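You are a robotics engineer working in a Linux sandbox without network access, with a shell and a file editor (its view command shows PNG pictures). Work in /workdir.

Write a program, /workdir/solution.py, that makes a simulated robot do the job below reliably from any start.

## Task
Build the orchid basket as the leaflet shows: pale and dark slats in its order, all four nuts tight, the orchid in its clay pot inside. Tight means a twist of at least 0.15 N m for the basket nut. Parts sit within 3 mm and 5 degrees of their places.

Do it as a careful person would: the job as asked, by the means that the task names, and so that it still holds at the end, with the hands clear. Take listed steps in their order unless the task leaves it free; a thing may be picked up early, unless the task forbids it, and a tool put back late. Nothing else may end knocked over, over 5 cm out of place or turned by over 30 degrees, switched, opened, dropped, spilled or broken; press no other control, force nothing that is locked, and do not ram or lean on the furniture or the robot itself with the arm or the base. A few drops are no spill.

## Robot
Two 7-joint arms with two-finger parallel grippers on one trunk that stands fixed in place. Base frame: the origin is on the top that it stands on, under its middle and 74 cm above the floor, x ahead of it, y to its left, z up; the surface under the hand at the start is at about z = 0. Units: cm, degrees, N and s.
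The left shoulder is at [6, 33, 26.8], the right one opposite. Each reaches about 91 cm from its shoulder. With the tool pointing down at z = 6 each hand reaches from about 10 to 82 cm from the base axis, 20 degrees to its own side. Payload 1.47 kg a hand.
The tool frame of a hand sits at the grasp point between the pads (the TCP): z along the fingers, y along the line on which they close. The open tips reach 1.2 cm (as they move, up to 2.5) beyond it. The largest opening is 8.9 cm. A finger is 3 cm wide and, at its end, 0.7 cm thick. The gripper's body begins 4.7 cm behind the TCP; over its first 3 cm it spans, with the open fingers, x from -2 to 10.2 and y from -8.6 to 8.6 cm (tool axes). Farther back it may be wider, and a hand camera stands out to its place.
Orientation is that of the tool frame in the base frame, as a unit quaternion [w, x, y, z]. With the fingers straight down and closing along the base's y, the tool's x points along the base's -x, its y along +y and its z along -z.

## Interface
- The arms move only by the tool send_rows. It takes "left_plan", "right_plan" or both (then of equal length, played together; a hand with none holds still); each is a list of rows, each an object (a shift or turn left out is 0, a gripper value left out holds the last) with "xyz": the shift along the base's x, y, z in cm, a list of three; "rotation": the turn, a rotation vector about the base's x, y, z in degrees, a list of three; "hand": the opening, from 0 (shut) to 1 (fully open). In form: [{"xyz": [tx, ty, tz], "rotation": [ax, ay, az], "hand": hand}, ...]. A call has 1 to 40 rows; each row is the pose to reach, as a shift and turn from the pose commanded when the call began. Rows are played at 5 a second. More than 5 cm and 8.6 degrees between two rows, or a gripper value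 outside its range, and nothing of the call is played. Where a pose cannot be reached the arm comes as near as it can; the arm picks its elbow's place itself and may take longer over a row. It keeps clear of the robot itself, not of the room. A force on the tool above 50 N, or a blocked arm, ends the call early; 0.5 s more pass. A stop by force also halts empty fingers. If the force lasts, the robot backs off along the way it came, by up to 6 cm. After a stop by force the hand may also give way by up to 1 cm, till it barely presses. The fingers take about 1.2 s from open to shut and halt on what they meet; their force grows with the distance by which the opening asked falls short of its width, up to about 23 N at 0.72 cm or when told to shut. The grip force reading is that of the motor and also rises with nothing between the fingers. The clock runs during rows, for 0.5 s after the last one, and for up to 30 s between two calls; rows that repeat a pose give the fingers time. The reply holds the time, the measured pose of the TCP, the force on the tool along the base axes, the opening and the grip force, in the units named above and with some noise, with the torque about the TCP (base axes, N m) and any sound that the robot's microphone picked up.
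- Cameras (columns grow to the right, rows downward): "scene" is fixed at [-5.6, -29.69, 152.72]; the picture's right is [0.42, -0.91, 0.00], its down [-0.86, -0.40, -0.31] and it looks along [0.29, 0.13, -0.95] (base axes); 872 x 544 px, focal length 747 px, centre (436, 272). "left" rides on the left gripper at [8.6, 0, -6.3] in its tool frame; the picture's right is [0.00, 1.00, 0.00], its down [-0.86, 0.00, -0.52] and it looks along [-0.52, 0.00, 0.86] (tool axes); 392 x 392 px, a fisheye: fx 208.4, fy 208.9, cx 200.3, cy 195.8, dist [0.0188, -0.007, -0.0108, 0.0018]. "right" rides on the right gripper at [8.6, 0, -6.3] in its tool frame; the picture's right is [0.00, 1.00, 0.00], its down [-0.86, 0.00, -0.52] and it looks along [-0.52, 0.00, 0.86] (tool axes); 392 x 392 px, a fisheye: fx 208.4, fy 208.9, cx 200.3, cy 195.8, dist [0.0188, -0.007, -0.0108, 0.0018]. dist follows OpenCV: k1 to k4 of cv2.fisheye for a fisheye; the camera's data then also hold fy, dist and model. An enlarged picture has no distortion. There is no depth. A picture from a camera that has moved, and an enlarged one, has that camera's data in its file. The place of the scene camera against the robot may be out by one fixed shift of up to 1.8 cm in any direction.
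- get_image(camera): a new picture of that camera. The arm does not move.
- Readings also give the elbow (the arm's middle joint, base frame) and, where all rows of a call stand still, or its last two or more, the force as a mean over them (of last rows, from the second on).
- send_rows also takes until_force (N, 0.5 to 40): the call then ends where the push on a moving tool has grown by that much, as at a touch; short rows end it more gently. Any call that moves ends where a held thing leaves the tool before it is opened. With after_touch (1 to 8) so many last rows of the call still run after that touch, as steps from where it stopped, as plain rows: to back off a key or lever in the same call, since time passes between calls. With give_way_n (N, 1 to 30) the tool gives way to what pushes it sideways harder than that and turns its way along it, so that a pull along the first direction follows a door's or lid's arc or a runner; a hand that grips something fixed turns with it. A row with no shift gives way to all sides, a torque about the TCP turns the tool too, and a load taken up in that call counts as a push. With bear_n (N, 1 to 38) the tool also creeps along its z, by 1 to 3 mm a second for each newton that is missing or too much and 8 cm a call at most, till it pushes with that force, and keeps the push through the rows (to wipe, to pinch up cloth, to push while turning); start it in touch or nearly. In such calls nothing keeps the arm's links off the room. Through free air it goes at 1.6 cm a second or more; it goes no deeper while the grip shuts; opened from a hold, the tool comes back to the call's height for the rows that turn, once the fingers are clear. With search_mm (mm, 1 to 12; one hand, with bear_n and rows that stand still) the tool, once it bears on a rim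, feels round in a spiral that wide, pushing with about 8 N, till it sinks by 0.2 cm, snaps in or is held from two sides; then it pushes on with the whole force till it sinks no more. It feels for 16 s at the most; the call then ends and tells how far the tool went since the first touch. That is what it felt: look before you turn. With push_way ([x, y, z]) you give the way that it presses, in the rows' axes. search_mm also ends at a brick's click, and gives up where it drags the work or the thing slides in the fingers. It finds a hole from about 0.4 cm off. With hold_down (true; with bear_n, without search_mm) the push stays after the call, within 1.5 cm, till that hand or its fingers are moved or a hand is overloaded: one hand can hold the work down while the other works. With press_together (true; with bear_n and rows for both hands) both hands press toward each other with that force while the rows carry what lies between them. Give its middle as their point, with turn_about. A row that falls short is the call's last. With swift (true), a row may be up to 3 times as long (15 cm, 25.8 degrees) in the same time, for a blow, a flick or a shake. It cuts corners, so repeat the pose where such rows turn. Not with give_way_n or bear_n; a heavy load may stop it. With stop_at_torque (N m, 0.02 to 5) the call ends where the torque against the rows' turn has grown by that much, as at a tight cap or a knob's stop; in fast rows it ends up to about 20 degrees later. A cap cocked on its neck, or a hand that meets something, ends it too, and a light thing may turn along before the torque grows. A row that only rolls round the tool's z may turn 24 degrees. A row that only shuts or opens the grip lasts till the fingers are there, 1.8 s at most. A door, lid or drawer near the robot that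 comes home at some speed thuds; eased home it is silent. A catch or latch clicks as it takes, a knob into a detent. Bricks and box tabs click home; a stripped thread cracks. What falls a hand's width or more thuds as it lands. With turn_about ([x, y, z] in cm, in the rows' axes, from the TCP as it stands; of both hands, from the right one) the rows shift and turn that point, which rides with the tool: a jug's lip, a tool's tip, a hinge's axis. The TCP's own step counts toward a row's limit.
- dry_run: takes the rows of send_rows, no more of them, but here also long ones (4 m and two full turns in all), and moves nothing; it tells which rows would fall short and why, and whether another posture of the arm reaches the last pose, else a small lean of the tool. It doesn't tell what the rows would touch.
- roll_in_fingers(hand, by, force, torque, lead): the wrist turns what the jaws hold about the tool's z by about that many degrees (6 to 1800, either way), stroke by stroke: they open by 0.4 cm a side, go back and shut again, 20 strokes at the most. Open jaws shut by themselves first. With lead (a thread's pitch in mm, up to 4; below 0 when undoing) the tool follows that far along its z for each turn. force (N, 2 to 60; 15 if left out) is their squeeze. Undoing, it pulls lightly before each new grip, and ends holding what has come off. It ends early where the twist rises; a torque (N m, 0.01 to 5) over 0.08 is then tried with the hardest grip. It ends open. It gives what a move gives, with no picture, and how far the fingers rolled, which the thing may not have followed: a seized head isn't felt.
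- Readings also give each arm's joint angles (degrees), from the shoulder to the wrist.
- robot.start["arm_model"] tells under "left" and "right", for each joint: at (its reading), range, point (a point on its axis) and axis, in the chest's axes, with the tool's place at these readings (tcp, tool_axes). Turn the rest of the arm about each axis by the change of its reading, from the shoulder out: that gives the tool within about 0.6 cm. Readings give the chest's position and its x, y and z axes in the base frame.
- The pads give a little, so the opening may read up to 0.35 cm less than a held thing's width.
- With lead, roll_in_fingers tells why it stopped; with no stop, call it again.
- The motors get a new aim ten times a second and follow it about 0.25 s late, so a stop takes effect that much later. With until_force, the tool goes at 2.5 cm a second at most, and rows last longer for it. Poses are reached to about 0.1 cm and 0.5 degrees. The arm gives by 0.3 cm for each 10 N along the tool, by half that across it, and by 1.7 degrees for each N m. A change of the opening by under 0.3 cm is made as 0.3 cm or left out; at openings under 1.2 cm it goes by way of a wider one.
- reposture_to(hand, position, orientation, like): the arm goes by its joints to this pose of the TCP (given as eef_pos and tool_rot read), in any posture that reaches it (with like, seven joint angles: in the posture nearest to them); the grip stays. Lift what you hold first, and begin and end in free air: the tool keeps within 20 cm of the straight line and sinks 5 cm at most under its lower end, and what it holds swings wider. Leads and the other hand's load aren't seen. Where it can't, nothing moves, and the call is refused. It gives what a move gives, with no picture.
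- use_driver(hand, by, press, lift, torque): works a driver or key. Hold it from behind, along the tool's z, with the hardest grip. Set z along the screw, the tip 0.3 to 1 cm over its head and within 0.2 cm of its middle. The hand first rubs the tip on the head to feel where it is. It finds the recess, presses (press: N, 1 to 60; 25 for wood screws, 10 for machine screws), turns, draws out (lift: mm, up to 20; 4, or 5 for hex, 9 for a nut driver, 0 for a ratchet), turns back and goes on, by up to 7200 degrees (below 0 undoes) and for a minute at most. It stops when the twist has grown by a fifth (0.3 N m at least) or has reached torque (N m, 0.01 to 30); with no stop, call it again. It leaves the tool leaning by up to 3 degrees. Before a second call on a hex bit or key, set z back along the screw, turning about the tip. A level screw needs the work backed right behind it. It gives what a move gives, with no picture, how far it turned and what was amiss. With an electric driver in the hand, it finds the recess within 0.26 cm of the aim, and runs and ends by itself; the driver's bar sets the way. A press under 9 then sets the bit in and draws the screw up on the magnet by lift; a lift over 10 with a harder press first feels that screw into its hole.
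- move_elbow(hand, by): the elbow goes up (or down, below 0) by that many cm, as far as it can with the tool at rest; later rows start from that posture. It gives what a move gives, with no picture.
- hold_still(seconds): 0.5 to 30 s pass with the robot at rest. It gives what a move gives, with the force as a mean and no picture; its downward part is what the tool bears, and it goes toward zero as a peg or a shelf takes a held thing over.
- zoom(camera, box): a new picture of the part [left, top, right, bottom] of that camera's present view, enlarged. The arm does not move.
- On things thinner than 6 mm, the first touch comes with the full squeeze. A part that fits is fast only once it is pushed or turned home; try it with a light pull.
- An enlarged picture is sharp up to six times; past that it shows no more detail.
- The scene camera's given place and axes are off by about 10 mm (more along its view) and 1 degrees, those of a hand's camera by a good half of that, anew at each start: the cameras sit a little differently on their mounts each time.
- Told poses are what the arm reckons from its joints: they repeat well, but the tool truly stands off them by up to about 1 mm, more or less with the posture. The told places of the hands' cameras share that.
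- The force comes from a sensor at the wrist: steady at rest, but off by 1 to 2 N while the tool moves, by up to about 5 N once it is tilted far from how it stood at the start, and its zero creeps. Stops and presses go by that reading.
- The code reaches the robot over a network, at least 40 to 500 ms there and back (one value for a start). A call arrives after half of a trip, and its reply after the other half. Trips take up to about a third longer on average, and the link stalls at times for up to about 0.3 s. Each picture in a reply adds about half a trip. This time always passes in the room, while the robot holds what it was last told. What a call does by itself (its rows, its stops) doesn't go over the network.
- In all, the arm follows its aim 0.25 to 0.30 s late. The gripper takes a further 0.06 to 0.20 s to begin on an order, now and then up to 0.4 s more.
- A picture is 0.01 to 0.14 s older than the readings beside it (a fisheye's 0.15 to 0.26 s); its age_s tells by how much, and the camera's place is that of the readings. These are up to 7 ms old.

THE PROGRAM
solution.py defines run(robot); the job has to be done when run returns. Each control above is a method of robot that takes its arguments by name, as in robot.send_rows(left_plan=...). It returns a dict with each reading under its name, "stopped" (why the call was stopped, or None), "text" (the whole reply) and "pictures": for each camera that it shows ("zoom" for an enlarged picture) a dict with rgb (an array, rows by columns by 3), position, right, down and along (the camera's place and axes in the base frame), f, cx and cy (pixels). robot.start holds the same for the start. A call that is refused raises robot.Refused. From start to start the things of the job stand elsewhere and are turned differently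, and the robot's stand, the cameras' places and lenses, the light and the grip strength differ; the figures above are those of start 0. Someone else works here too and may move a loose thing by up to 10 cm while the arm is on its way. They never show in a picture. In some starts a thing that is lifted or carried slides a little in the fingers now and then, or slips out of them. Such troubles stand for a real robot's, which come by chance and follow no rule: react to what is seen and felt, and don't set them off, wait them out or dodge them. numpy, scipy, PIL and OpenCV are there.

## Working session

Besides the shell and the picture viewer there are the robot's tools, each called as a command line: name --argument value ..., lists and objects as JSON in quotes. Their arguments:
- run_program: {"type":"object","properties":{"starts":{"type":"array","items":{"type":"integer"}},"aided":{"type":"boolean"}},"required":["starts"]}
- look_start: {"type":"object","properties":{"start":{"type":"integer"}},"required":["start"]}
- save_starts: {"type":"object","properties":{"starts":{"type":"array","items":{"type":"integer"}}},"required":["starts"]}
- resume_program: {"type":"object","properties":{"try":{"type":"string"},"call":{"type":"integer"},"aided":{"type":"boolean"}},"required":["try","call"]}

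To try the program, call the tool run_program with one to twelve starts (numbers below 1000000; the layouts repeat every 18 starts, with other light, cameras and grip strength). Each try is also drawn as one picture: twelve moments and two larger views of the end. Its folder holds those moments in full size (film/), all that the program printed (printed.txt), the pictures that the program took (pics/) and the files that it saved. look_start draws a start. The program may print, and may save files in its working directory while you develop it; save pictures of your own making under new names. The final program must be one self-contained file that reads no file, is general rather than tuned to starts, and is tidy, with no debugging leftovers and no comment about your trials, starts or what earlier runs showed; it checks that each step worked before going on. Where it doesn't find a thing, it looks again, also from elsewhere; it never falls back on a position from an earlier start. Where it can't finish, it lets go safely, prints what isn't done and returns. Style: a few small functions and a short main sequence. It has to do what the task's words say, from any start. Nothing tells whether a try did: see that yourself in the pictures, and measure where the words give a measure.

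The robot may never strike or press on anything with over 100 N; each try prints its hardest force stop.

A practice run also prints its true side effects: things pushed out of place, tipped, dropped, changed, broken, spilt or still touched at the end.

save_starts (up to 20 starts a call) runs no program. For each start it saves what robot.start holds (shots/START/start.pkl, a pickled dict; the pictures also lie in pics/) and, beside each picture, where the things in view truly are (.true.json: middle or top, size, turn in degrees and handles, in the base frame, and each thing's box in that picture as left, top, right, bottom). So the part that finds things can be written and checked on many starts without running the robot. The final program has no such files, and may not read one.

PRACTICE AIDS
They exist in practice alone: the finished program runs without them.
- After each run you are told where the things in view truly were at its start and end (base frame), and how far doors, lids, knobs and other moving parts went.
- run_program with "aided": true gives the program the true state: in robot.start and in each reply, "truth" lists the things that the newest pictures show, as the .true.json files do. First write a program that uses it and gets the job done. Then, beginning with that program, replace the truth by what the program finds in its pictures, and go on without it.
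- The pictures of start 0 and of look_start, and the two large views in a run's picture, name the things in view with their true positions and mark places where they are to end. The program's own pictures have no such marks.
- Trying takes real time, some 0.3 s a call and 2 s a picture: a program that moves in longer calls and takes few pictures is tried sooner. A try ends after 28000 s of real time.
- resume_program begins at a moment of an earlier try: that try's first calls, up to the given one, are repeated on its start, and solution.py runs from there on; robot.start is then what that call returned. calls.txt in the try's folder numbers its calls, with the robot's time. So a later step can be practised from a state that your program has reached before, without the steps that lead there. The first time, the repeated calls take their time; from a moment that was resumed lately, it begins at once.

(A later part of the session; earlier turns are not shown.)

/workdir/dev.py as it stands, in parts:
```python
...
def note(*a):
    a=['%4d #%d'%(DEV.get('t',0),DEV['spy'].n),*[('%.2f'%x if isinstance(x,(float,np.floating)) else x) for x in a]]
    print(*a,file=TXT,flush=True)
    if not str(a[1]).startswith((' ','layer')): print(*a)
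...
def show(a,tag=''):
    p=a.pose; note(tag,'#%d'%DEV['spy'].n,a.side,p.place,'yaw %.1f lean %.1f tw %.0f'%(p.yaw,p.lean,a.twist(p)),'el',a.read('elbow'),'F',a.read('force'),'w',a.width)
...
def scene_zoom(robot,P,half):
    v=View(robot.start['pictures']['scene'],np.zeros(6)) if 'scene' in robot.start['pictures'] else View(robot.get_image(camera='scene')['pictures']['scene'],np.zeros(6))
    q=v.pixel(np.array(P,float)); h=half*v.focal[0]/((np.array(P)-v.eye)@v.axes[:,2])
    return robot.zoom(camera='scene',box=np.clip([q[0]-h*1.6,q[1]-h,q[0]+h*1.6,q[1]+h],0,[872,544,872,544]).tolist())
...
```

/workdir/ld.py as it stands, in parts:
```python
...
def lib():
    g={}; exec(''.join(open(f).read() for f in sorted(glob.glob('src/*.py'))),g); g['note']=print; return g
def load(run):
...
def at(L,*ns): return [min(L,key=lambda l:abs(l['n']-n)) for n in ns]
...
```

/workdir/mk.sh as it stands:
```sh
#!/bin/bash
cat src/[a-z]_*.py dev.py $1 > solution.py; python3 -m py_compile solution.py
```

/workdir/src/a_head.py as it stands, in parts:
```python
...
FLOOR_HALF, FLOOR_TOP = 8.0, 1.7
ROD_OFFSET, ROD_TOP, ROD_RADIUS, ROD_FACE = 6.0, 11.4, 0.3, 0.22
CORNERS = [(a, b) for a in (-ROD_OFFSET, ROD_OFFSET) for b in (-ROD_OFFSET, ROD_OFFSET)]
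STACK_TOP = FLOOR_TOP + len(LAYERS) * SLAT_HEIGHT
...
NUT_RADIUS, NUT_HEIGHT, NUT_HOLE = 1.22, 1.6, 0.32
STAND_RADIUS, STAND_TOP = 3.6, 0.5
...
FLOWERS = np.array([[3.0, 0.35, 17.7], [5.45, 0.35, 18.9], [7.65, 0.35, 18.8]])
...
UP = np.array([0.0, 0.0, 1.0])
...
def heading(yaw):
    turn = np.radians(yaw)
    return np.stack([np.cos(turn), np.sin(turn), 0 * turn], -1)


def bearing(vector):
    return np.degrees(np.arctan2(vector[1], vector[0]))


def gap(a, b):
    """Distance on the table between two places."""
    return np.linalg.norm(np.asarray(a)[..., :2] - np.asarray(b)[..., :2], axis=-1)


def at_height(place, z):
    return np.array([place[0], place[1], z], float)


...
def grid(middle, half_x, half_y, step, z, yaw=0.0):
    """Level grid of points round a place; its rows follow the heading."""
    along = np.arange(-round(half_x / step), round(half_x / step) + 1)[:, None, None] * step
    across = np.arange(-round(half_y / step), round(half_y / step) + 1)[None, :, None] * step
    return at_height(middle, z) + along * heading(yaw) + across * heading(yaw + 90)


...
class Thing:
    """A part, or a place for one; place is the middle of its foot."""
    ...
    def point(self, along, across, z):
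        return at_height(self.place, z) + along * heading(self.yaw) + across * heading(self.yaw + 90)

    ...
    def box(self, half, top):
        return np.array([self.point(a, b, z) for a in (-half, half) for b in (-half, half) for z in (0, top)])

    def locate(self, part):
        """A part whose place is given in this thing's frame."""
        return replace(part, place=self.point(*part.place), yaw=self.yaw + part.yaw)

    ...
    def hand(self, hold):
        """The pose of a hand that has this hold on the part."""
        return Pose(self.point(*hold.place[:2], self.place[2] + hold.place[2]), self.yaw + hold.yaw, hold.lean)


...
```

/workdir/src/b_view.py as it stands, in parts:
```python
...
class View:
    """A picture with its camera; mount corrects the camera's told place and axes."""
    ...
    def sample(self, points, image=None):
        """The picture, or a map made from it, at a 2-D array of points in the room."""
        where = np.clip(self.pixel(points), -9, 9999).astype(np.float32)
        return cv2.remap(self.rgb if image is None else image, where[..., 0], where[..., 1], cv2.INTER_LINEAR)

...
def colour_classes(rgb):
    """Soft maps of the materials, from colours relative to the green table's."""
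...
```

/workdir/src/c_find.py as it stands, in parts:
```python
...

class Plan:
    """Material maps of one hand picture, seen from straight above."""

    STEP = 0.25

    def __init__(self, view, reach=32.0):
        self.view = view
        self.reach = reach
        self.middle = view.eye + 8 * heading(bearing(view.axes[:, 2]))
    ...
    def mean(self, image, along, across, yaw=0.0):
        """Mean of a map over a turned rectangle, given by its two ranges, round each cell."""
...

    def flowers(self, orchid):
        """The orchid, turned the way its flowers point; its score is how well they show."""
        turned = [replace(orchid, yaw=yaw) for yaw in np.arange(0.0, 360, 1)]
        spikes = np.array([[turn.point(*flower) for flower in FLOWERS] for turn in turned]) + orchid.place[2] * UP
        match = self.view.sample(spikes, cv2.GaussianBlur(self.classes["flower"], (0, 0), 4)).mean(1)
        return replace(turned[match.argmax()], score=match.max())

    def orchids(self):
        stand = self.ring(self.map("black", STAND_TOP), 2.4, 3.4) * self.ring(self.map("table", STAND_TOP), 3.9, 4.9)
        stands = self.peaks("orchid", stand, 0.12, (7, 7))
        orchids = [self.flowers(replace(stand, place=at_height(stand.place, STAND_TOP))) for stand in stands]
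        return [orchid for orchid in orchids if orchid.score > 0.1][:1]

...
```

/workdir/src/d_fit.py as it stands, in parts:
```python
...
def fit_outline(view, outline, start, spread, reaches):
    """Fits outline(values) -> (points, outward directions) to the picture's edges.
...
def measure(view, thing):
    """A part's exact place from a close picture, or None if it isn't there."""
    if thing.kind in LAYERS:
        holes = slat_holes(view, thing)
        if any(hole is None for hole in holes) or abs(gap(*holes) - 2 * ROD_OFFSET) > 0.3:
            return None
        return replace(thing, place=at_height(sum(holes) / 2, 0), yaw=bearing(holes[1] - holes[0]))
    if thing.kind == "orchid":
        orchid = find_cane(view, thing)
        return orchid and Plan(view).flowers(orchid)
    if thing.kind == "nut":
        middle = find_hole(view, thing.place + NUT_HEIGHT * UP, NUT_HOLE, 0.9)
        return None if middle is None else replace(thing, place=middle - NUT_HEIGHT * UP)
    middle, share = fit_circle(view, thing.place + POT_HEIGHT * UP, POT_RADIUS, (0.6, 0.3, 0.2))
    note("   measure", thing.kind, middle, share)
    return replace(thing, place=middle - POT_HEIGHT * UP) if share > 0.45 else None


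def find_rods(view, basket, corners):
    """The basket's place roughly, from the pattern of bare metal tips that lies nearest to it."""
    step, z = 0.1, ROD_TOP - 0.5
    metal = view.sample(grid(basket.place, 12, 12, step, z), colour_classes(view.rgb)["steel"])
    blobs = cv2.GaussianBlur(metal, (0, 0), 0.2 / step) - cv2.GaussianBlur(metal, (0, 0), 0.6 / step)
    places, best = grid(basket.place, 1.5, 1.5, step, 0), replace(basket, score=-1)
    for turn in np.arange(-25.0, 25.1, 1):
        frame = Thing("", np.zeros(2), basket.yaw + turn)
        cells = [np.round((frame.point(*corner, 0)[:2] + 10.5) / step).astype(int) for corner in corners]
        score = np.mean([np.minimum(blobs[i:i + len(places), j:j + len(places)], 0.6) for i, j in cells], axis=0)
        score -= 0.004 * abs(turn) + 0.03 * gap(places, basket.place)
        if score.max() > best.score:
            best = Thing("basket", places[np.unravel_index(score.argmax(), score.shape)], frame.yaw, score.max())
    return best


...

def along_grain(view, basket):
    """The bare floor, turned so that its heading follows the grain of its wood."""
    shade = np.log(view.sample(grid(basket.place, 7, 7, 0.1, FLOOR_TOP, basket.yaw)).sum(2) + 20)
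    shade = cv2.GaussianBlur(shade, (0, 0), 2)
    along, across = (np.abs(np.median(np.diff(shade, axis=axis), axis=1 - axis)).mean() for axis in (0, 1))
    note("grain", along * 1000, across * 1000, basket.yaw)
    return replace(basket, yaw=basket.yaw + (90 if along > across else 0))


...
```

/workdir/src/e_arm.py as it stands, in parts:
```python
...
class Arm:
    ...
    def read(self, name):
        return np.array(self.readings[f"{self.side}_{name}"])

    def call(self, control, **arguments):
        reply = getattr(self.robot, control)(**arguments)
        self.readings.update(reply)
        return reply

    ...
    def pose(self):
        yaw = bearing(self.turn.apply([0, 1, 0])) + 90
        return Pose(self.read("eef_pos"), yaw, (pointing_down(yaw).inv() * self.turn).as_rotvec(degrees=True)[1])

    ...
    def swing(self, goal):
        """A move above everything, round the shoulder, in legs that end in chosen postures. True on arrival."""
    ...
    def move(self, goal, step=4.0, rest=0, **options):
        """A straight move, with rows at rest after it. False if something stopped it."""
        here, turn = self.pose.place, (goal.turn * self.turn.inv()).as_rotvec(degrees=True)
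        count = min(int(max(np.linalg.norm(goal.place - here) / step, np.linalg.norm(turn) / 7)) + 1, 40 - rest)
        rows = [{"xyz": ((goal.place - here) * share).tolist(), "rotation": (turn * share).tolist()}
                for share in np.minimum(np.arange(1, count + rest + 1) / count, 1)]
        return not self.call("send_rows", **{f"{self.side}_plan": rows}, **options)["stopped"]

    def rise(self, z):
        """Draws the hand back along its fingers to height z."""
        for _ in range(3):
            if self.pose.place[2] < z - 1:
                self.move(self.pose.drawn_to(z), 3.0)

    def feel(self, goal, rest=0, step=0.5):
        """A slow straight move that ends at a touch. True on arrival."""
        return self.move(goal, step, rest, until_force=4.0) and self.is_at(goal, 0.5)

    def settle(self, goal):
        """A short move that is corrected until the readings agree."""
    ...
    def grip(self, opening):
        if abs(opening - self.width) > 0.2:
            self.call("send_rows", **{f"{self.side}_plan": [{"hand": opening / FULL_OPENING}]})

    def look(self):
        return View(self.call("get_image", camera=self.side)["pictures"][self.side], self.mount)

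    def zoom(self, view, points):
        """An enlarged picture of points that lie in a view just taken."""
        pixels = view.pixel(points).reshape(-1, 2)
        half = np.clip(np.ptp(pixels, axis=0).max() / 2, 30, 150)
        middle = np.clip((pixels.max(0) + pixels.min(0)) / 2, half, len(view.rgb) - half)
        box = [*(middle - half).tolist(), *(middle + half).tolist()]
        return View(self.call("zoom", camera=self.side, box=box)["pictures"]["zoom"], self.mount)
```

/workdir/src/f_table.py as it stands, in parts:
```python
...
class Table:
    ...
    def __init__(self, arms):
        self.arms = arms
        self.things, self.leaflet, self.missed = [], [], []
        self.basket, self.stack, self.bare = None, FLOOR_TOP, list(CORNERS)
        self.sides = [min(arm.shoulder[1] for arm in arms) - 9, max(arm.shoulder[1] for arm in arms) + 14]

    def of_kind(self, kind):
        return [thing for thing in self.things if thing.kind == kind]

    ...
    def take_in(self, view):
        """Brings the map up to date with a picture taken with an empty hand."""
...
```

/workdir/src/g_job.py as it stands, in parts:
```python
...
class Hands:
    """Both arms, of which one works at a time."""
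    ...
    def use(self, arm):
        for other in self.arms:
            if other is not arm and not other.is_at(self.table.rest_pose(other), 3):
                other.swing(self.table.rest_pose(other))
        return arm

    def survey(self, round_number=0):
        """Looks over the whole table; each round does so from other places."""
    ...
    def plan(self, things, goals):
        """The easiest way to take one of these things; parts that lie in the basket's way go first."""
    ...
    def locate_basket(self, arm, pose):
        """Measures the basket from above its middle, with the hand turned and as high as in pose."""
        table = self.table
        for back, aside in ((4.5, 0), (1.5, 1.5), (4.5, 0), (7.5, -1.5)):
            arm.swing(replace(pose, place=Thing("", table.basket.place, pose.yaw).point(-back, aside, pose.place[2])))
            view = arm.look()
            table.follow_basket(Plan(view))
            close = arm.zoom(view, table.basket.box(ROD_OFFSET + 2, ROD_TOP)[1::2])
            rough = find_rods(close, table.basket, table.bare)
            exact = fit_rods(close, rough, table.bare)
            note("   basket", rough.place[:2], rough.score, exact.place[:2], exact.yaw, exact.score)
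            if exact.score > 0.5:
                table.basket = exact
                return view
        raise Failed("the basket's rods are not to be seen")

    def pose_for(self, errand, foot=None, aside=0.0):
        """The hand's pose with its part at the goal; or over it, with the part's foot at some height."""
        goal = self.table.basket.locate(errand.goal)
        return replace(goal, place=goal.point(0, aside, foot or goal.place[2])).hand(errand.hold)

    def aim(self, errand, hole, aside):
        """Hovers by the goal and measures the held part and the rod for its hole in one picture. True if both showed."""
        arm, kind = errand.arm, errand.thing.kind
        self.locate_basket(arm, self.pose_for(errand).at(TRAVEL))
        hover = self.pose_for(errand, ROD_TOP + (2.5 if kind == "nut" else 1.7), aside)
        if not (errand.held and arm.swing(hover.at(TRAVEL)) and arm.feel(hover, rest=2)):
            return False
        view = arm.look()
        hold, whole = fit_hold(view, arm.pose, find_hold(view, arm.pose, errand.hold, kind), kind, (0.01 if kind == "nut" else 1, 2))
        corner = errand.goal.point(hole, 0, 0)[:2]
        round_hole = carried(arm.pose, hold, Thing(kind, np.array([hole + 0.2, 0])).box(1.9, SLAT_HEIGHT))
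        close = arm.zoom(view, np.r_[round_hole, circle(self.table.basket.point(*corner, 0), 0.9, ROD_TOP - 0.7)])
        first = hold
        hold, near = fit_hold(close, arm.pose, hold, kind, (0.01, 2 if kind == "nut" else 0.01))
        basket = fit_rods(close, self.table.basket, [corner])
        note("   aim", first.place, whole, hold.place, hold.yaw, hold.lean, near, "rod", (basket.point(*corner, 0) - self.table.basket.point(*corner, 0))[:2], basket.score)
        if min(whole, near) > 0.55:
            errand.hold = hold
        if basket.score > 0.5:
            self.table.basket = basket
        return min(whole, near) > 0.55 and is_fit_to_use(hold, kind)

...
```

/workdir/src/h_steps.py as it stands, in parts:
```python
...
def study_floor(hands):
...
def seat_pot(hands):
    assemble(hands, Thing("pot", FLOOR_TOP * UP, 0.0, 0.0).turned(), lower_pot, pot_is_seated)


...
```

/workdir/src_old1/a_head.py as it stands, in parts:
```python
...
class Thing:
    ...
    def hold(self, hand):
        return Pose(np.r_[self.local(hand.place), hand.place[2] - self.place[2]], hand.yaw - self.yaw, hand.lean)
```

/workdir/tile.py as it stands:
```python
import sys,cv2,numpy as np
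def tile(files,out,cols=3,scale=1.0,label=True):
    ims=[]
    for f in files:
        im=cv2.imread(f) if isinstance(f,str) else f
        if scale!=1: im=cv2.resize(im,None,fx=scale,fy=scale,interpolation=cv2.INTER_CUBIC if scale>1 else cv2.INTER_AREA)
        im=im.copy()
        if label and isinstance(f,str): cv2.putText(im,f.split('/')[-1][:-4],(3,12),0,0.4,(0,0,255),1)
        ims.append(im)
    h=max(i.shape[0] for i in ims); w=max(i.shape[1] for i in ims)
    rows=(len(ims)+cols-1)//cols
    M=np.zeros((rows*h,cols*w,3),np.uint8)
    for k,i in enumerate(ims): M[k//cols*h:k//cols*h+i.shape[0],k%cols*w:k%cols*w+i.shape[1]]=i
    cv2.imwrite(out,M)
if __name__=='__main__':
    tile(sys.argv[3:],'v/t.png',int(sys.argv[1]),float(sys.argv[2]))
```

```bash
cd /workdir && cp -r src src_old2 && python3 - <<'EOF'
import re
def sub(f,a,b,n=1):
    s=open(f).read(); assert s.count(a)>=1,(f,a); open(f,'w').write(s.replace(a,b) if n==0 else s.replace(a,b,n))
# flowers from the unmasked picture
sub('src/c_find.py','''    def flowers(self, orchid):
        """The orchid, turned the way its flowers point; its score is how well they show."""
        turned = [replace(orchid, yaw=yaw) for yaw in np.arange(0.0, 360, 1)]
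        spikes = np.array([[turn.point(*flower) for flower in FLOWERS] for turn in turned]) + orchid.place[2] * UP
        match = self.view.sample(spikes, cv2.GaussianBlur(self.classes["flower"], (0, 0), 4)).mean(1)
        return replace(turned[match.argmax()], score=match.max())

''','')
sub('src/c_find.py','[self.flowers(replace(stand, place=at_height(stand.place, STAND_TOP))) for stand in stands]','[turn_to_flowers(self.view, replace(stand, place=stand.place + STAND_TOP * UP)) for stand in stands]')
sub('src/c_find.py','class Plan:','''def turn_to_flowers(view, orchid):
    """The orchid, turned the way its flowers point; its score is how well they show."""
    turned = [replace(orchid, yaw=yaw) for yaw in np.arange(0.0, 360, 1)]
    spikes = np.array([[turn.point(*flower) for flower in FLOWERS] for turn in turned]) + orchid.place[2] * UP
    blur = 0.5 * view.focal[0] / np.linalg.norm(spikes[0, 0] - view.eye)
    match = view.sample(spikes, cv2.GaussianBlur(colour_classes(view.rgb)["flower"], (0, 0), blur)).mean(1)
    return replace(turned[match.argmax()], score=match.max())


class Plan:''')
sub('src/d_fit.py','return orchid and Plan(view).flowers(orchid)','orchid = orchid and turn_to_flowers(view, orchid)\n        return orchid if orchid and orchid.score > 0.1 else None')
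s=open('src/d_fit.py').read()
a=s.index('def find_rods'); b=s.index('def along_grain')
s=s[:a]+'''def find_rods(view, basket, capped):
    """The basket's place roughly, from the nearest pattern of bare metal tips and of nuts on the capped rods."""
    step, classes, blobs = 0.1, colour_classes(view.rgb), []
    for name, z, size in (("steel", ROD_TOP - 0.5, 0.2), ("brass", STACK_TOP + NUT_HEIGHT - 0.2, 0.6)):
        metal = view.sample(grid(basket.place, 12, 12, step, z), classes[name])
        blobs.append(np.minimum(cv2.GaussianBlur(metal, (0, 0), size / step) - cv2.GaussianBlur(metal, (0, 0), 3 * size / step), 0.7))
    places, best = grid(basket.place, 1.5, 1.5, step, 0), replace(basket, score=-1)
    for turn in np.arange(-25.0, 25.1, 1):
        frame = Thing("", np.zeros(2), basket.yaw + turn)
        score = -0.004 * abs(turn) - 0.03 * gap(places, basket.place)
        for corner in CORNERS:
            i, j = np.round((frame.point(*corner, 0)[:2] + 10.5) / step).astype(int)
            score += blobs[corner in capped][i:i + len(places), j:j + len(places)] / len(CORNERS)
        if score.max() > best.score:
            best = Thing("basket", places[np.unravel_index(score.argmax(), score.shape)], frame.yaw, score.max())
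    return best


def rod_outline(view, rod, capped):
    """Points on the outline of a rod's tip, or of the nut on it, and the direction from which each is sought."""
    if capped:
        spokes = heading(np.arange(0.0, 360, 18))
        return at_height(rod, STACK_TOP + NUT_HEIGHT) + NUT_RADIUS * spokes, spokes
    face = heading(bearing(rod - view.eye) + np.arange(0.0, 360, 30))
    sides = heading(bearing(rod - view.eye) + np.repeat([-90.0, 90.0], 4))
    flank = np.tile(np.linspace(STACK_TOP + 0.1, ROD_TOP - 0.7, 4), 2)[:, None] * UP
    return rod + np.r_[ROD_FACE * face + ROD_TOP * UP, ROD_RADIUS * sides + flank], np.r_[face, -sides]


def fit_rods(view, basket, corners, capped):
    """The basket's place from the outlines of these rods' tips; its score is the share that was seen."""

    def outline(values):
        frame = Thing("basket", values[:2], values[2])
        parts = [rod_outline(view, frame.point(*corner, 0), corner in capped) for corner in corners]
        return [np.concatenate(column) for column in zip(*parts)]

    values, share = fit_outline(view, outline, [*basket.place[:2], basket.yaw], [1, 1, 2], (0.3, 0.2, 0.15))
    return Thing("basket", at_height(values, 0), values[2], share)


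'''+s[b:]
open('src/d_fit.py','w').write(s)
sub('src/f_table.py','self.basket, self.stack, self.bare = None, FLOOR_TOP, list(CORNERS)','self.basket, self.stack, self.capped = None, FLOOR_TOP, []')
sub('src/g_job.py','find_rods(close, table.basket, table.bare)','find_rods(close, table.basket, table.capped)')
sub('src/g_job.py','fit_rods(close, rough, table.bare)','fit_rods(close, rough, CORNERS, table.capped)')
sub('src/g_job.py','fit_rods(close, self.table.basket, [corner])','fit_rods(close, self.table.basket, [corner], [])')
EOF
cat > t13.py <<'EOF'
from ld import *
g=lib(); globals().update(g)
L=load('018_start5')
for l in L: print(l['n'],l['file'].split('/')[-1],l['tag'],end=' | ')
print()
B=Thing('basket',np.array([35.4,-13.2,0]),89.5)
for n,capped in ((16,[]),(64,[(-6,-6)]),(114,[(-6,-6),(6,-6)])):
    l=at(L,n)[0]; v=View(l,l['mount'])
    for d in ((0,0,0),(.8,-.5,9),(-.6,.9,-12)):
        b=Thing('basket',B.place+[d[0],d[1],0],B.yaw+d[2])
        r=find_rods(v,b,capped); e=fit_rods(v,r,CORNERS,capped); print(n,r.place,r.yaw,round(r.score,2),e.place,round(e.yaw,2),e.score)
O=Thing('orchid',np.array([55.97,16.11,.5]),105)
for n in (90,92,96,109):
    l=at(L,n)[0]; v=View(l,l['mount']); print(l['file'],measure(v,O), Plan(v).orchids())
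EOF
python3 t13.py
```

```text
3 465_right.png fetch/main | 7 469_right.png pick/fetch | 15 477_right.png locate_basket/aim | 16 478_zoom.png locate_basket/aim | 19 481_right.png aim/main | 20 482_zoom.png aim/main | 23 486_right.png main/run | 25 488_right.png main/run | 26 489_zoom.png main/run | 28 492_right.png main/run | 29 493_zoom.png main/run | 31 496_right.png main/run | 32 497_zoom.png main/run | 34 499_right.png main/run | 36 501_right.png fetch/main | 38 503_right.png pick/fetch | 49 514_right.png fetch/main | 53 518_right.png pick/fetch | 63 529_right.png locate_basket/aim | 64 530_zoom.png locate_basket/aim | 67 533_right.png aim/main | 68 534_zoom.png aim/main | 71 537_right.png main/run | 73 539_right.png main/run | 74 540_zoom.png main/run | 76 543_right.png main/run | 77 544_zoom.png main/run | 79 547_right.png main/run | 80 548_zoom.png main/run | 82 550_right.png main/run | 90 558_left.png main/run | 92 560_left.png main/run | 93 561_zoom.png main/run | 96 564_left.png main/run | 109 577_left.png main/run | 110 578_zoom.png main/run | 113 581_left.png locate_basket/main | 114 582_zoom.png locate_basket/main | 116 584_left.png main/run | 118 586_left.png main/run | 122 590_left.png main/run | 125 593_left.png main/run | 
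16 [ 35.9 -13.1   0. ] 90.5 0.43 [ 35.89 -13.04   0.  ] 90.12 0.75
16 [ 35.9 -13.1   0. ] 90.5 0.4 [ 35.89 -13.04   0.  ] 90.12 0.75
16 [ 35.9 -13.1   0. ] 90.5 0.36 [ 35.89 -13.04   0.  ] 90.12 0.75
64 [ 35.3 -13.4   0. ] 89.5 0.48 [ 35.27 -13.27   0.  ] 89.71 0.775
64 [ 35.3 -13.4   0. ] 89.5 0.42 [ 35.27 -13.27   0.  ] 89.71 0.775
64 [ 35.3 -13.4   0. ] 89.5 0.4 [ 35.27 -13.27   0.  ] 89.71 0.775
114 [ 35.5 -13.3   0. ] 89.5 0.47 [ 35.43 -13.16   0.  ] 89.28 0.95
114 [ 35.5 -13.3   0. ] 89.5 0.41 [ 35.43 -13.16   0.  ] 89.28 0.95
114 [ 35.5 -13.2   0. ] 89.5 0.39 [ 35.43 -13.16   0.  ] 89.29 0.9375
   cane 0.41323802 [55.87 16.26 19.1 ]
runs/018_start5/pics/558_left.png Thing(kind='orchid', place=array([55.87, 16.26,  0.5 ]), yaw=np.float64(104.0), score=np.float32(0.3172843)) [Thing(kind='orchid', place=array([55.97, 16.11,  0.5 ]), yaw=np.float64(105.0), score=np.float32(0.33543172))]
   cane 0.21671256 [55.92 16.21 19.1 ]
runs/018_start5/pics/560_left.png Thing(kind='orchid', place=array([55.92, 16.21,  0.5 ]), yaw=np.float64(105.0), score=np.float32(0.2958248)) [Thing(kind='orchid', place=array([56.  , 15.85,  0.5 ]), yaw=np.float64(105.0), score=np.float32(0.3068421))]
   cane 0.08710317 [53.87 13.61 19.1 ]
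runs/018_start5/pics/564_left.png None [Thing(kind='orchid', place=array([55.66, 16.31,  0.5 ]), yaw=np.float64(99.0), score=np.float32(0.57064426))]
   cane 0.33561298 [55.72 16.31 19.1 ]
runs/018_start5/pics/577_left.png Thing(kind='orchid', place=array([55.72, 16.31,  0.5 ]), yaw=np.float64(101.0), score=np.float32(0.60093933)) [Thing(kind='orchid', place=array([55.59, 16.34,  0.5 ]), yaw=np.float64(100.0), score=np.float32(0.5949612))]
```

```bash
cd /workdir && cat > exp11.py <<'EOF'
def txt(r): return ' | '.join(l for l in r['text'].split('\n') if not l.startswith(('left_','right_','chest','t:')))[:600]
def main(robot):
    h=Hands(robot); DEV['hands']=h; T=h.table; L,R=h.arms
    L.mount=np.array([0.3528, -0.3728, 0.4226, -0.6368, -0.0934, -0.0786]); R.mount=np.array([-0.2603, 0.2874, -0.0436, -0.0824, -0.3004, -0.1584])
    h.survey(); study_floor(h); seat_pot(h)
    goals=[Thing('orchid',np.array([0,0,2.2]),0,0.)]
    e=h.plan(T.of_kind('orchid'),goals); a=h.use(e.arm); note('errand',e.cost,e.hold,e.goal)
    a.grip(3.5); a.swing(e.thing.hand(e.hold).at(32)); f=T.take_in(a.look()); e=h.plan([t for t in f if t.kind=='orchid'],goals)
    a.feel(e.thing.hand(e.hold).at(25),rest=2); v=a.look(); o=measure(v,e.thing); note('orchid',o)
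    p=o.hand(e.hold); a.settle(p.at(22)); note('arrived',a.feel(p)); show(a,'at cane'); v=a.look(); a.zoom(v,o.box(2.5,19)[1::2]); scene_zoom(robot,o.place+UP*12,12)
    for w in(1.9,1.6,1.3,1.0,0.7,0.4):
        r=a.call('send_rows',**{a.side+'_plan':[{'hand':w/8.9}]}); f=a.read('grasp_force'); a.call('hold_still',seconds=.5); note('grip',w,a.width,f,a.read('grasp_force'),a.read('force'),txt(r))
        if a.read('grasp_force')>3: break
    v=a.look(); a.zoom(v,o.box(2.5,19)[1::2])
    a.move(a.pose.at(25),1.0); a.rise(32); a.call('hold_still',seconds=.5); show(a,'lifted'); note(a.read('grasp_force'),[t for t in robot.get_image(camera='scene')['truth'] if 'orchid' in t['name']]); v=a.look(); scene_zoom(robot,o.place+UP*22,14)
    g=h.pose_for(e).at(32)
    for aside in(11,-11):
        a.swing(replace(g,place=Thing('',T.basket.place,g.yaw).point(-4.5,aside,32))); v=a.look(); c=a.zoom(v,T.basket.box(8,ROD_TOP)[1::2])
        r=find_rods(c,T.basket,[]); note('basket',fit_rods(c,r,CORNERS,[]),T.basket,measure(v,Thing('pot',T.basket.place+UP*FLOOR_TOP)))
    a.swing(g); a.feel(h.pose_for(e,10.5),rest=2); v=a.look(); scene_zoom(robot,T.basket.place+UP*15,14); note([t for t in robot.last['truth'] if 'orchid' in t['name']])
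    a.feel(h.pose_for(e,1.0)); note('orchid foot',a.pose.place[2]-e.hold.place[2],a.read('force')); a.look()
    a.grip(3.5); a.rise(32); v=a.look(); note('final',measure(v,T.basket.locate(e.goal)),T.basket); scene_zoom(robot,T.basket.place+UP*12,14)
    note([t for t in robot.last['truth'] if 'slat' not in t['name']])
    # second: hard grip test
    o=measure(v,T.basket.locate(e.goal)); p=o.hand(e.hold); a.settle(p.at(25)); a.feel(p); r=a.call('send_rows',**{a.side+'_plan':[{'hand':0}]}); note('hard',txt(r),a.width,a.read('grasp_force'))
    r=a.call('hold_still',seconds=3); note('hard',txt(r),a.width,a.read('grasp_force')); v=a.look(); a.grip(3.5); a.rise(28); v=a.look(); a.zoom(v,o.box(4,19)[1::2]);  note([t for t in robot.last['truth'] if 'orchid' in t['name']])
    h.use(None)
EOF
./mk.sh exp11.py
```

```text
(no output)
```

run_program --starts '[5]' --aided true

```text
start 5: the program ran to its end; ended at 205 s after 112 calls; force stops 0; side effects: none; picture: runs/019_start5/film.png
truly, at the start (base frame, cm): basket floor middle [36.0, -13.0, 5.7], turned -90.0 degrees; clay pot middle [48.9, 4.6, 3.8], turned -85.0 degrees; orchid middle [55.4, 17.7, 10.5], turned -75.0 degrees; pale basket slat middle [30.2, -0.3, 0.6], turned 2.0 degrees; pale basket slat middle [21.5, 5.1, 0.6], turned 9.0 degrees; pale basket slat middle [33.6, 11.6, 0.6], turned 4.0 degrees; pale basket slat middle [31.0, 19.1, 0.6], turned 23.0 degrees; dark basket slat middle [23.9, -25.8, 0.6], turned -13.0 degrees; dark basket slat middle [44.2, -32.4, 0.6], turned -4.0 degrees; dark basket slat middle [55.7, -53.9, 0.6], turned 84.0 degrees; dark basket slat middle [27.4, -42.3, 0.6], turned -1.0 degrees; pale basket slat middle [32.7, 39.6, 0.6], turned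 21.0 degrees; pale basket slat middle [40.2, 26.4, 0.6], turned 5.0 degrees; pale basket slat middle [33.2, -51.7, 0.6], turned 2.0 degrees; pale basket slat middle [34.6, -62.5, 0.6], turned 2.0 degrees; dark basket slat middle [33.2, -47.6, 0.6], turned 1.0 degrees
truly, at the end (base frame, cm): basket floor middle [36.0, -13.0, 5.7], turned -90.0 degrees; clay pot middle [36.1, -13.1, 5.5], turned -144.0 degrees; orchid middle [35.8, -11.5, 12.2], turned -88.0 degrees; pale basket slat middle [30.2, -0.3, 0.6], turned 2.0 degrees; pale basket slat middle [21.5, 5.1, 0.6], turned 9.0 degrees; pale basket slat middle [33.6, 11.6, 0.6], turned 4.0 degrees; pale basket slat middle [31.0, 19.1, 0.6], turned 23.0 degrees; dark basket slat middle [23.9, -25.8, 0.6], turned -13.0 degrees; dark basket slat middle [44.2, -32.4, 0.6], turned -4.0 degrees; dark basket slat middle [55.7, -53.9, 0.6], turned 84.0 degrees; dark basket slat middle [27.4, -42.3, 0.6], turned -1.0 degrees; pale basket slat middle [32.7, 39.6, 0.6], turned 21.0 degrees; pale basket slat middle [40.2, 26.4, 0.6], turned 5.0 degrees; pale basket slat middle [33.2, -51.7, 0.6], turned 2.0 degrees; pale basket slat middle [34.6, -62.5, 0.6], turned 2.0 degrees; dark basket slat middle [33.2, -47.6, 0.6], turned 1.0 degrees
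120.0, -240.0]
 156 #72 grip 1.60 1.60 0.0 0.1 [ 0.1 -0.1  0.3] left joints allow a turn about the tool's z of: [120.0, -240.0]
 159 #74 grip 1.30 1.32 0.0 0.1 [0.1 0.  0.4] left joints allow a turn about the tool's z of: [120.0, -240.0]
 161 #76 grip 1.00 1.12 5.3 4.4 [0.1 0.  0.4] left joints allow a turn about the tool's z of: [120.0, -240.0]
 166 #81 lifted #81 left [55.94 15.85 32.05] yaw -76.0 lean -0.2 tw -57 el [15.68 29.88 54.79] F [-0.2  0.4 -0.8] w 1.12
 166 #82 4.9 [{'name': 'orchid', 'centre': [55.3, 17.7, 24.5], 'size': [15.0, 4.5, 20.0], 'yaw': -75.0, 'tilt': 0, 'foot_top_z': [14.5, 34.5]}]
 168 #87 basket Thing(kind='basket', place=array([ 36.04, -12.93,   0.  ]), yaw=np.float64(89.9592359868598), score=np.float64(0.85)) Thing(kind='basket', place=array([ 35.89, -13.03,   0.  ]), yaw=np.float64(90.02824285325592), score=np.float64(0.775)) Thing(kind='pot', place=array([ 36.08, -13.1 ,   1.7 ]), yaw=0.0, score=1.0)
 171 #90 basket Thing(kind='basket', place=array([ 36.01, -12.96,   0.  ]), yaw=np.float64(89.87664508884059), score=np.float64(0.775)) Thing(kind='basket', place=array([ 35.89, -13.03,   0.  ]), yaw=np.float64(90.02824285325592), score=np.float64(0.775)) Thing(kind='pot', place=array([ 36.16, -13.07,   1.7 ]), yaw=0.0, score=1.0)
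 178 #95 [{'name': 'orchid', 'centre': [35.8, -11.4, 20.4], 'size': [15.0, 4.5, 20.0], 'yaw': -89.0, 'tilt': 0, 'foot_top_z': [10.4, 30.4]}]
 183 #96 orchid foot 2.22 [-0.4  0.1  0.6]
 186 #100 final Thing(kind='orchid', place=array([ 35.99, -13.08,   2.2 ]), yaw=np.float64(91.0), score=np.float32(0.3516809)) Thing(kind='basket', place=array([ 35.89, -13.03,   0.  ]), yaw=np.float64(90.02824285325592), score=np.float64(0.775))
 186 #101 [{'name': 'basket floor', 'centre': [36.0, -13.0, 5.7], 'size': [16.0, 16.0, 11.4], 'yaw': -90.0, 'tilt': 0, 'foot_top_z': [0.0, 11.4]}, {'name': 'clay pot', 'centre': [36.1, -13.1, 5.5], 'size': [5.8, 5.8, 7.5], 'yaw': -144.0, 'tilt': 0, 'foot_top_z': [1.7, 9.2]}, {'name': 'orchid', 'centre': [35.8, -11.5, 12.2], 'size': [15.0, 4.5, 20.0], 'yaw': -88.0, 'tilt': 0, 'foot_top_z': [2.2, 22.2]}]
 194 #104 hard left joints allow a turn about the tool's z of: [150.0, -210.0] 1.00 27.8
 197 #105 hard  1.00 27.2
 200 #110 [{'name': 'orchid', 'centre': [35.8, -11.5, 12.2], 'size': [15.0, 4.5, 20.0], 'yaw': -88.0, 'tilt': 0, 'foot_top_z': [2.2, 22.2]}]
max elbow y 35.2 side 48.99779407121237 cpu 52 {'reposture_to': 112, 'get_image': 0, 'zoom': 0, 'send_rows': 84, 'hold_still': 9}
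```

```bash
cd /workdir; cat runs/019_start5/notes.txt | cut -c1-260 | head -40; ls runs/019_start5/pics | grep png | tail -24 | tr '\n' ' '
```

```text
  77 #28    basket [ 35.82 -13.09] 0.47 [ 35.86 -13.01] -0.04 0.84
  77 #28 grain 5.86 3.82 -0.04
  93 #35    measure pot [48.91  4.49  7.5 ] 0.80
 104 #40    pick pot right [48.91  4.49  7.2 ] yaw 90.00 tw 48.85 hold 0.00 0.00 cost 16.31 w 5.72 True
 107 #44    basket [ 35.96 -13.01] 0.42 [ 35.88 -13.05] 90.13 0.65
 121 #49    pot seated [ 0.03 -0.04 -0.01]
 126 #54    basket [ 35.88 -13.05] 0.53 [ 35.89 -13.03] 90.03 0.78
 126 #54    measure pot [ 35.71 -12.88   9.2 ] 0.47
 126 #54    pot is at [-0.17  0.16 -0.  ]
 131 #56 errand 15.21 Pose(place=array([-0.3,  0. , 17.5]), yaw=180, lean=0.0) Thing(kind='orchid', place=array([0. , 0. , 2.2]), yaw=0, score=0.0)
 145 #62    cane 0.25 [55.82 16.16 19.1 ]
 145 #62 orchid Thing(kind='orchid', place=array([55.82, 16.16,  0.5 ]), yaw=np.float64(104.0), score=np.float32(0.33314487))
 151 #65 arrived True
 151 #65 at cane #65 left [55.89 15.87 18.02] yaw -76.0 lean 0.1 tw -57 el [17.3  29.42 54.11] F [0.1 0.  0.4] w 3.52
 154 #70 grip 1.90 1.92 0.1 0.1 [0.1 0.  0.3] left joints allow a turn about the tool's z of: [120.0, -240.0]
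 156 #72 grip 1.60 1.60 0.0 0.1 [ 0.1 -0.1  0.3] left joints allow a turn about the tool's z of: [120.0, -240.0]
 159 #74 grip 1.30 1.32 0.0 0.1 [0.1 0.  0.4] left joints allow a turn about the tool's z of: [120.0, -240.0]
 161 #76 grip 1.00 1.12 5.3 4.4 [0.1 0.  0.4] left joints allow a turn about the tool's z of: [120.0, -240.0]
 166 #81 lifted #81 left [55.94 15.85 32.05] yaw -76.0 lean -0.2 tw -57 el [15.68 29.88 54.79] F [-0.2  0.4 -0.8] w 1.12
 166 #82 4.9 [{'name': 'orchid', 'centre': [55.3, 17.7, 24.5], 'size': [15.0, 4.5, 20.0], 'yaw': -75.0, 'tilt': 0, 'foot_top_z': [14.5, 34.5]}]
 168 #87    measure pot [ 36.08 -13.1    9.2 ] 0.70
 168 #87 basket Thing(kind='basket', place=array([ 36.04, -12.93,   0.  ]), yaw=np.float64(89.9592359868598), score=np.float64(0.85)) Thing(kind='basket', place=array([ 35.89, -13.03,   0.  ]), yaw=np.float64(90.02824285325592), score=np.float64(0.775)) Thing(
 171 #90    measure pot [ 36.16 -13.07   9.2 ] 0.57
 171 #90 basket Thing(kind='basket', place=array([ 36.01, -12.96,   0.  ]), yaw=np.float64(89.87664508884059), score=np.float64(0.775)) Thing(kind='basket', place=array([ 35.89, -13.03,   0.  ]), yaw=np.float64(90.02824285325592), score=np.float64(0.775)) Thin
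 178 #95 [{'name': 'orchid', 'centre': [35.8, -11.4, 20.4], 'size': [15.0, 4.5, 20.0], 'yaw': -89.0, 'tilt': 0, 'foot_top_z': [10.4, 30.4]}]
 183 #96 orchid foot 2.22 [-0.4  0.1  0.6]
 186 #100    cane 0.37 [ 35.99 -13.08  20.8 ]
 186 #100 final Thing(kind='orchid', place=array([ 35.99, -13.08,   2.2 ]), yaw=np.float64(91.0), score=np.float32(0.3516809)) Thing(kind='basket', place=array([ 35.89, -13.03,   0.  ]), yaw=np.float64(90.02824285325592), score=np.float64(0.775))
 186 #101 [{'name': 'basket floor', 'centre': [36.0, -13.0, 5.7], 'size': [16.0, 16.0, 11.4], 'yaw': -90.0, 'tilt': 0, 'foot_top_z': [0.0, 11.4]}, {'name': 'clay pot', 'centre': [36.1, -13.1, 5.5], 'size': [5.8, 5.8, 7.5], 'yaw': -144.0, 'tilt': 0, 'foot_top_z
 186 #101    cane 0.37 [ 35.99 -13.08  20.8 ]
 194 #104 hard left joints allow a turn about the tool's z of: [150.0, -210.0] 1.00 27.8
 197 #105 hard  1.00 27.2
 200 #110 [{'name': 'orchid', 'centre': [35.8, -11.5, 12.2], 'size': [15.0, 4.5, 20.0], 'yaw': -88.0, 'tilt': 0, 'foot_top_z': [2.2, 22.2]}]
071_right.png 072_zoom.png 079_left.png 082_left.png 086_left.png 087_zoom.png 088_zoom.png 099_left.png 100_zoom.png 104_scene.png 105_left.png 106_zoom.png 108_left.png 109_zoom.png 111_left.png 112_zoom.png 117_left.png 118_zoom.png 120_left.png 124_left.png 125_zoom.png 131_left.png 134_left.png 135_zoom.png 
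```

```bash
cd /workdir && P=runs/019_start5/pics; python3 - <<'EOF'
import cv2
from tile import tile
P='runs/019_start5/pics/'
def r(f):
    im=cv2.imread(P+f+'.png'); h,w=im.shape[:2]
    if w>h: im=im[:,(w-h)//2:(w+h)//2]
    im=cv2.resize(im,(392,392),interpolation=cv2.INTER_AREA); cv2.putText(im,f,(3,12),0,0.4,(0,0,255),1); return im
tile([r(f) for f in '086_left 087_zoom 088_zoom 106_zoom 108_left 109_zoom 117_left 125_zoom'.split()],'v/t.png',4)
EOF
```

```text
(no output)
```

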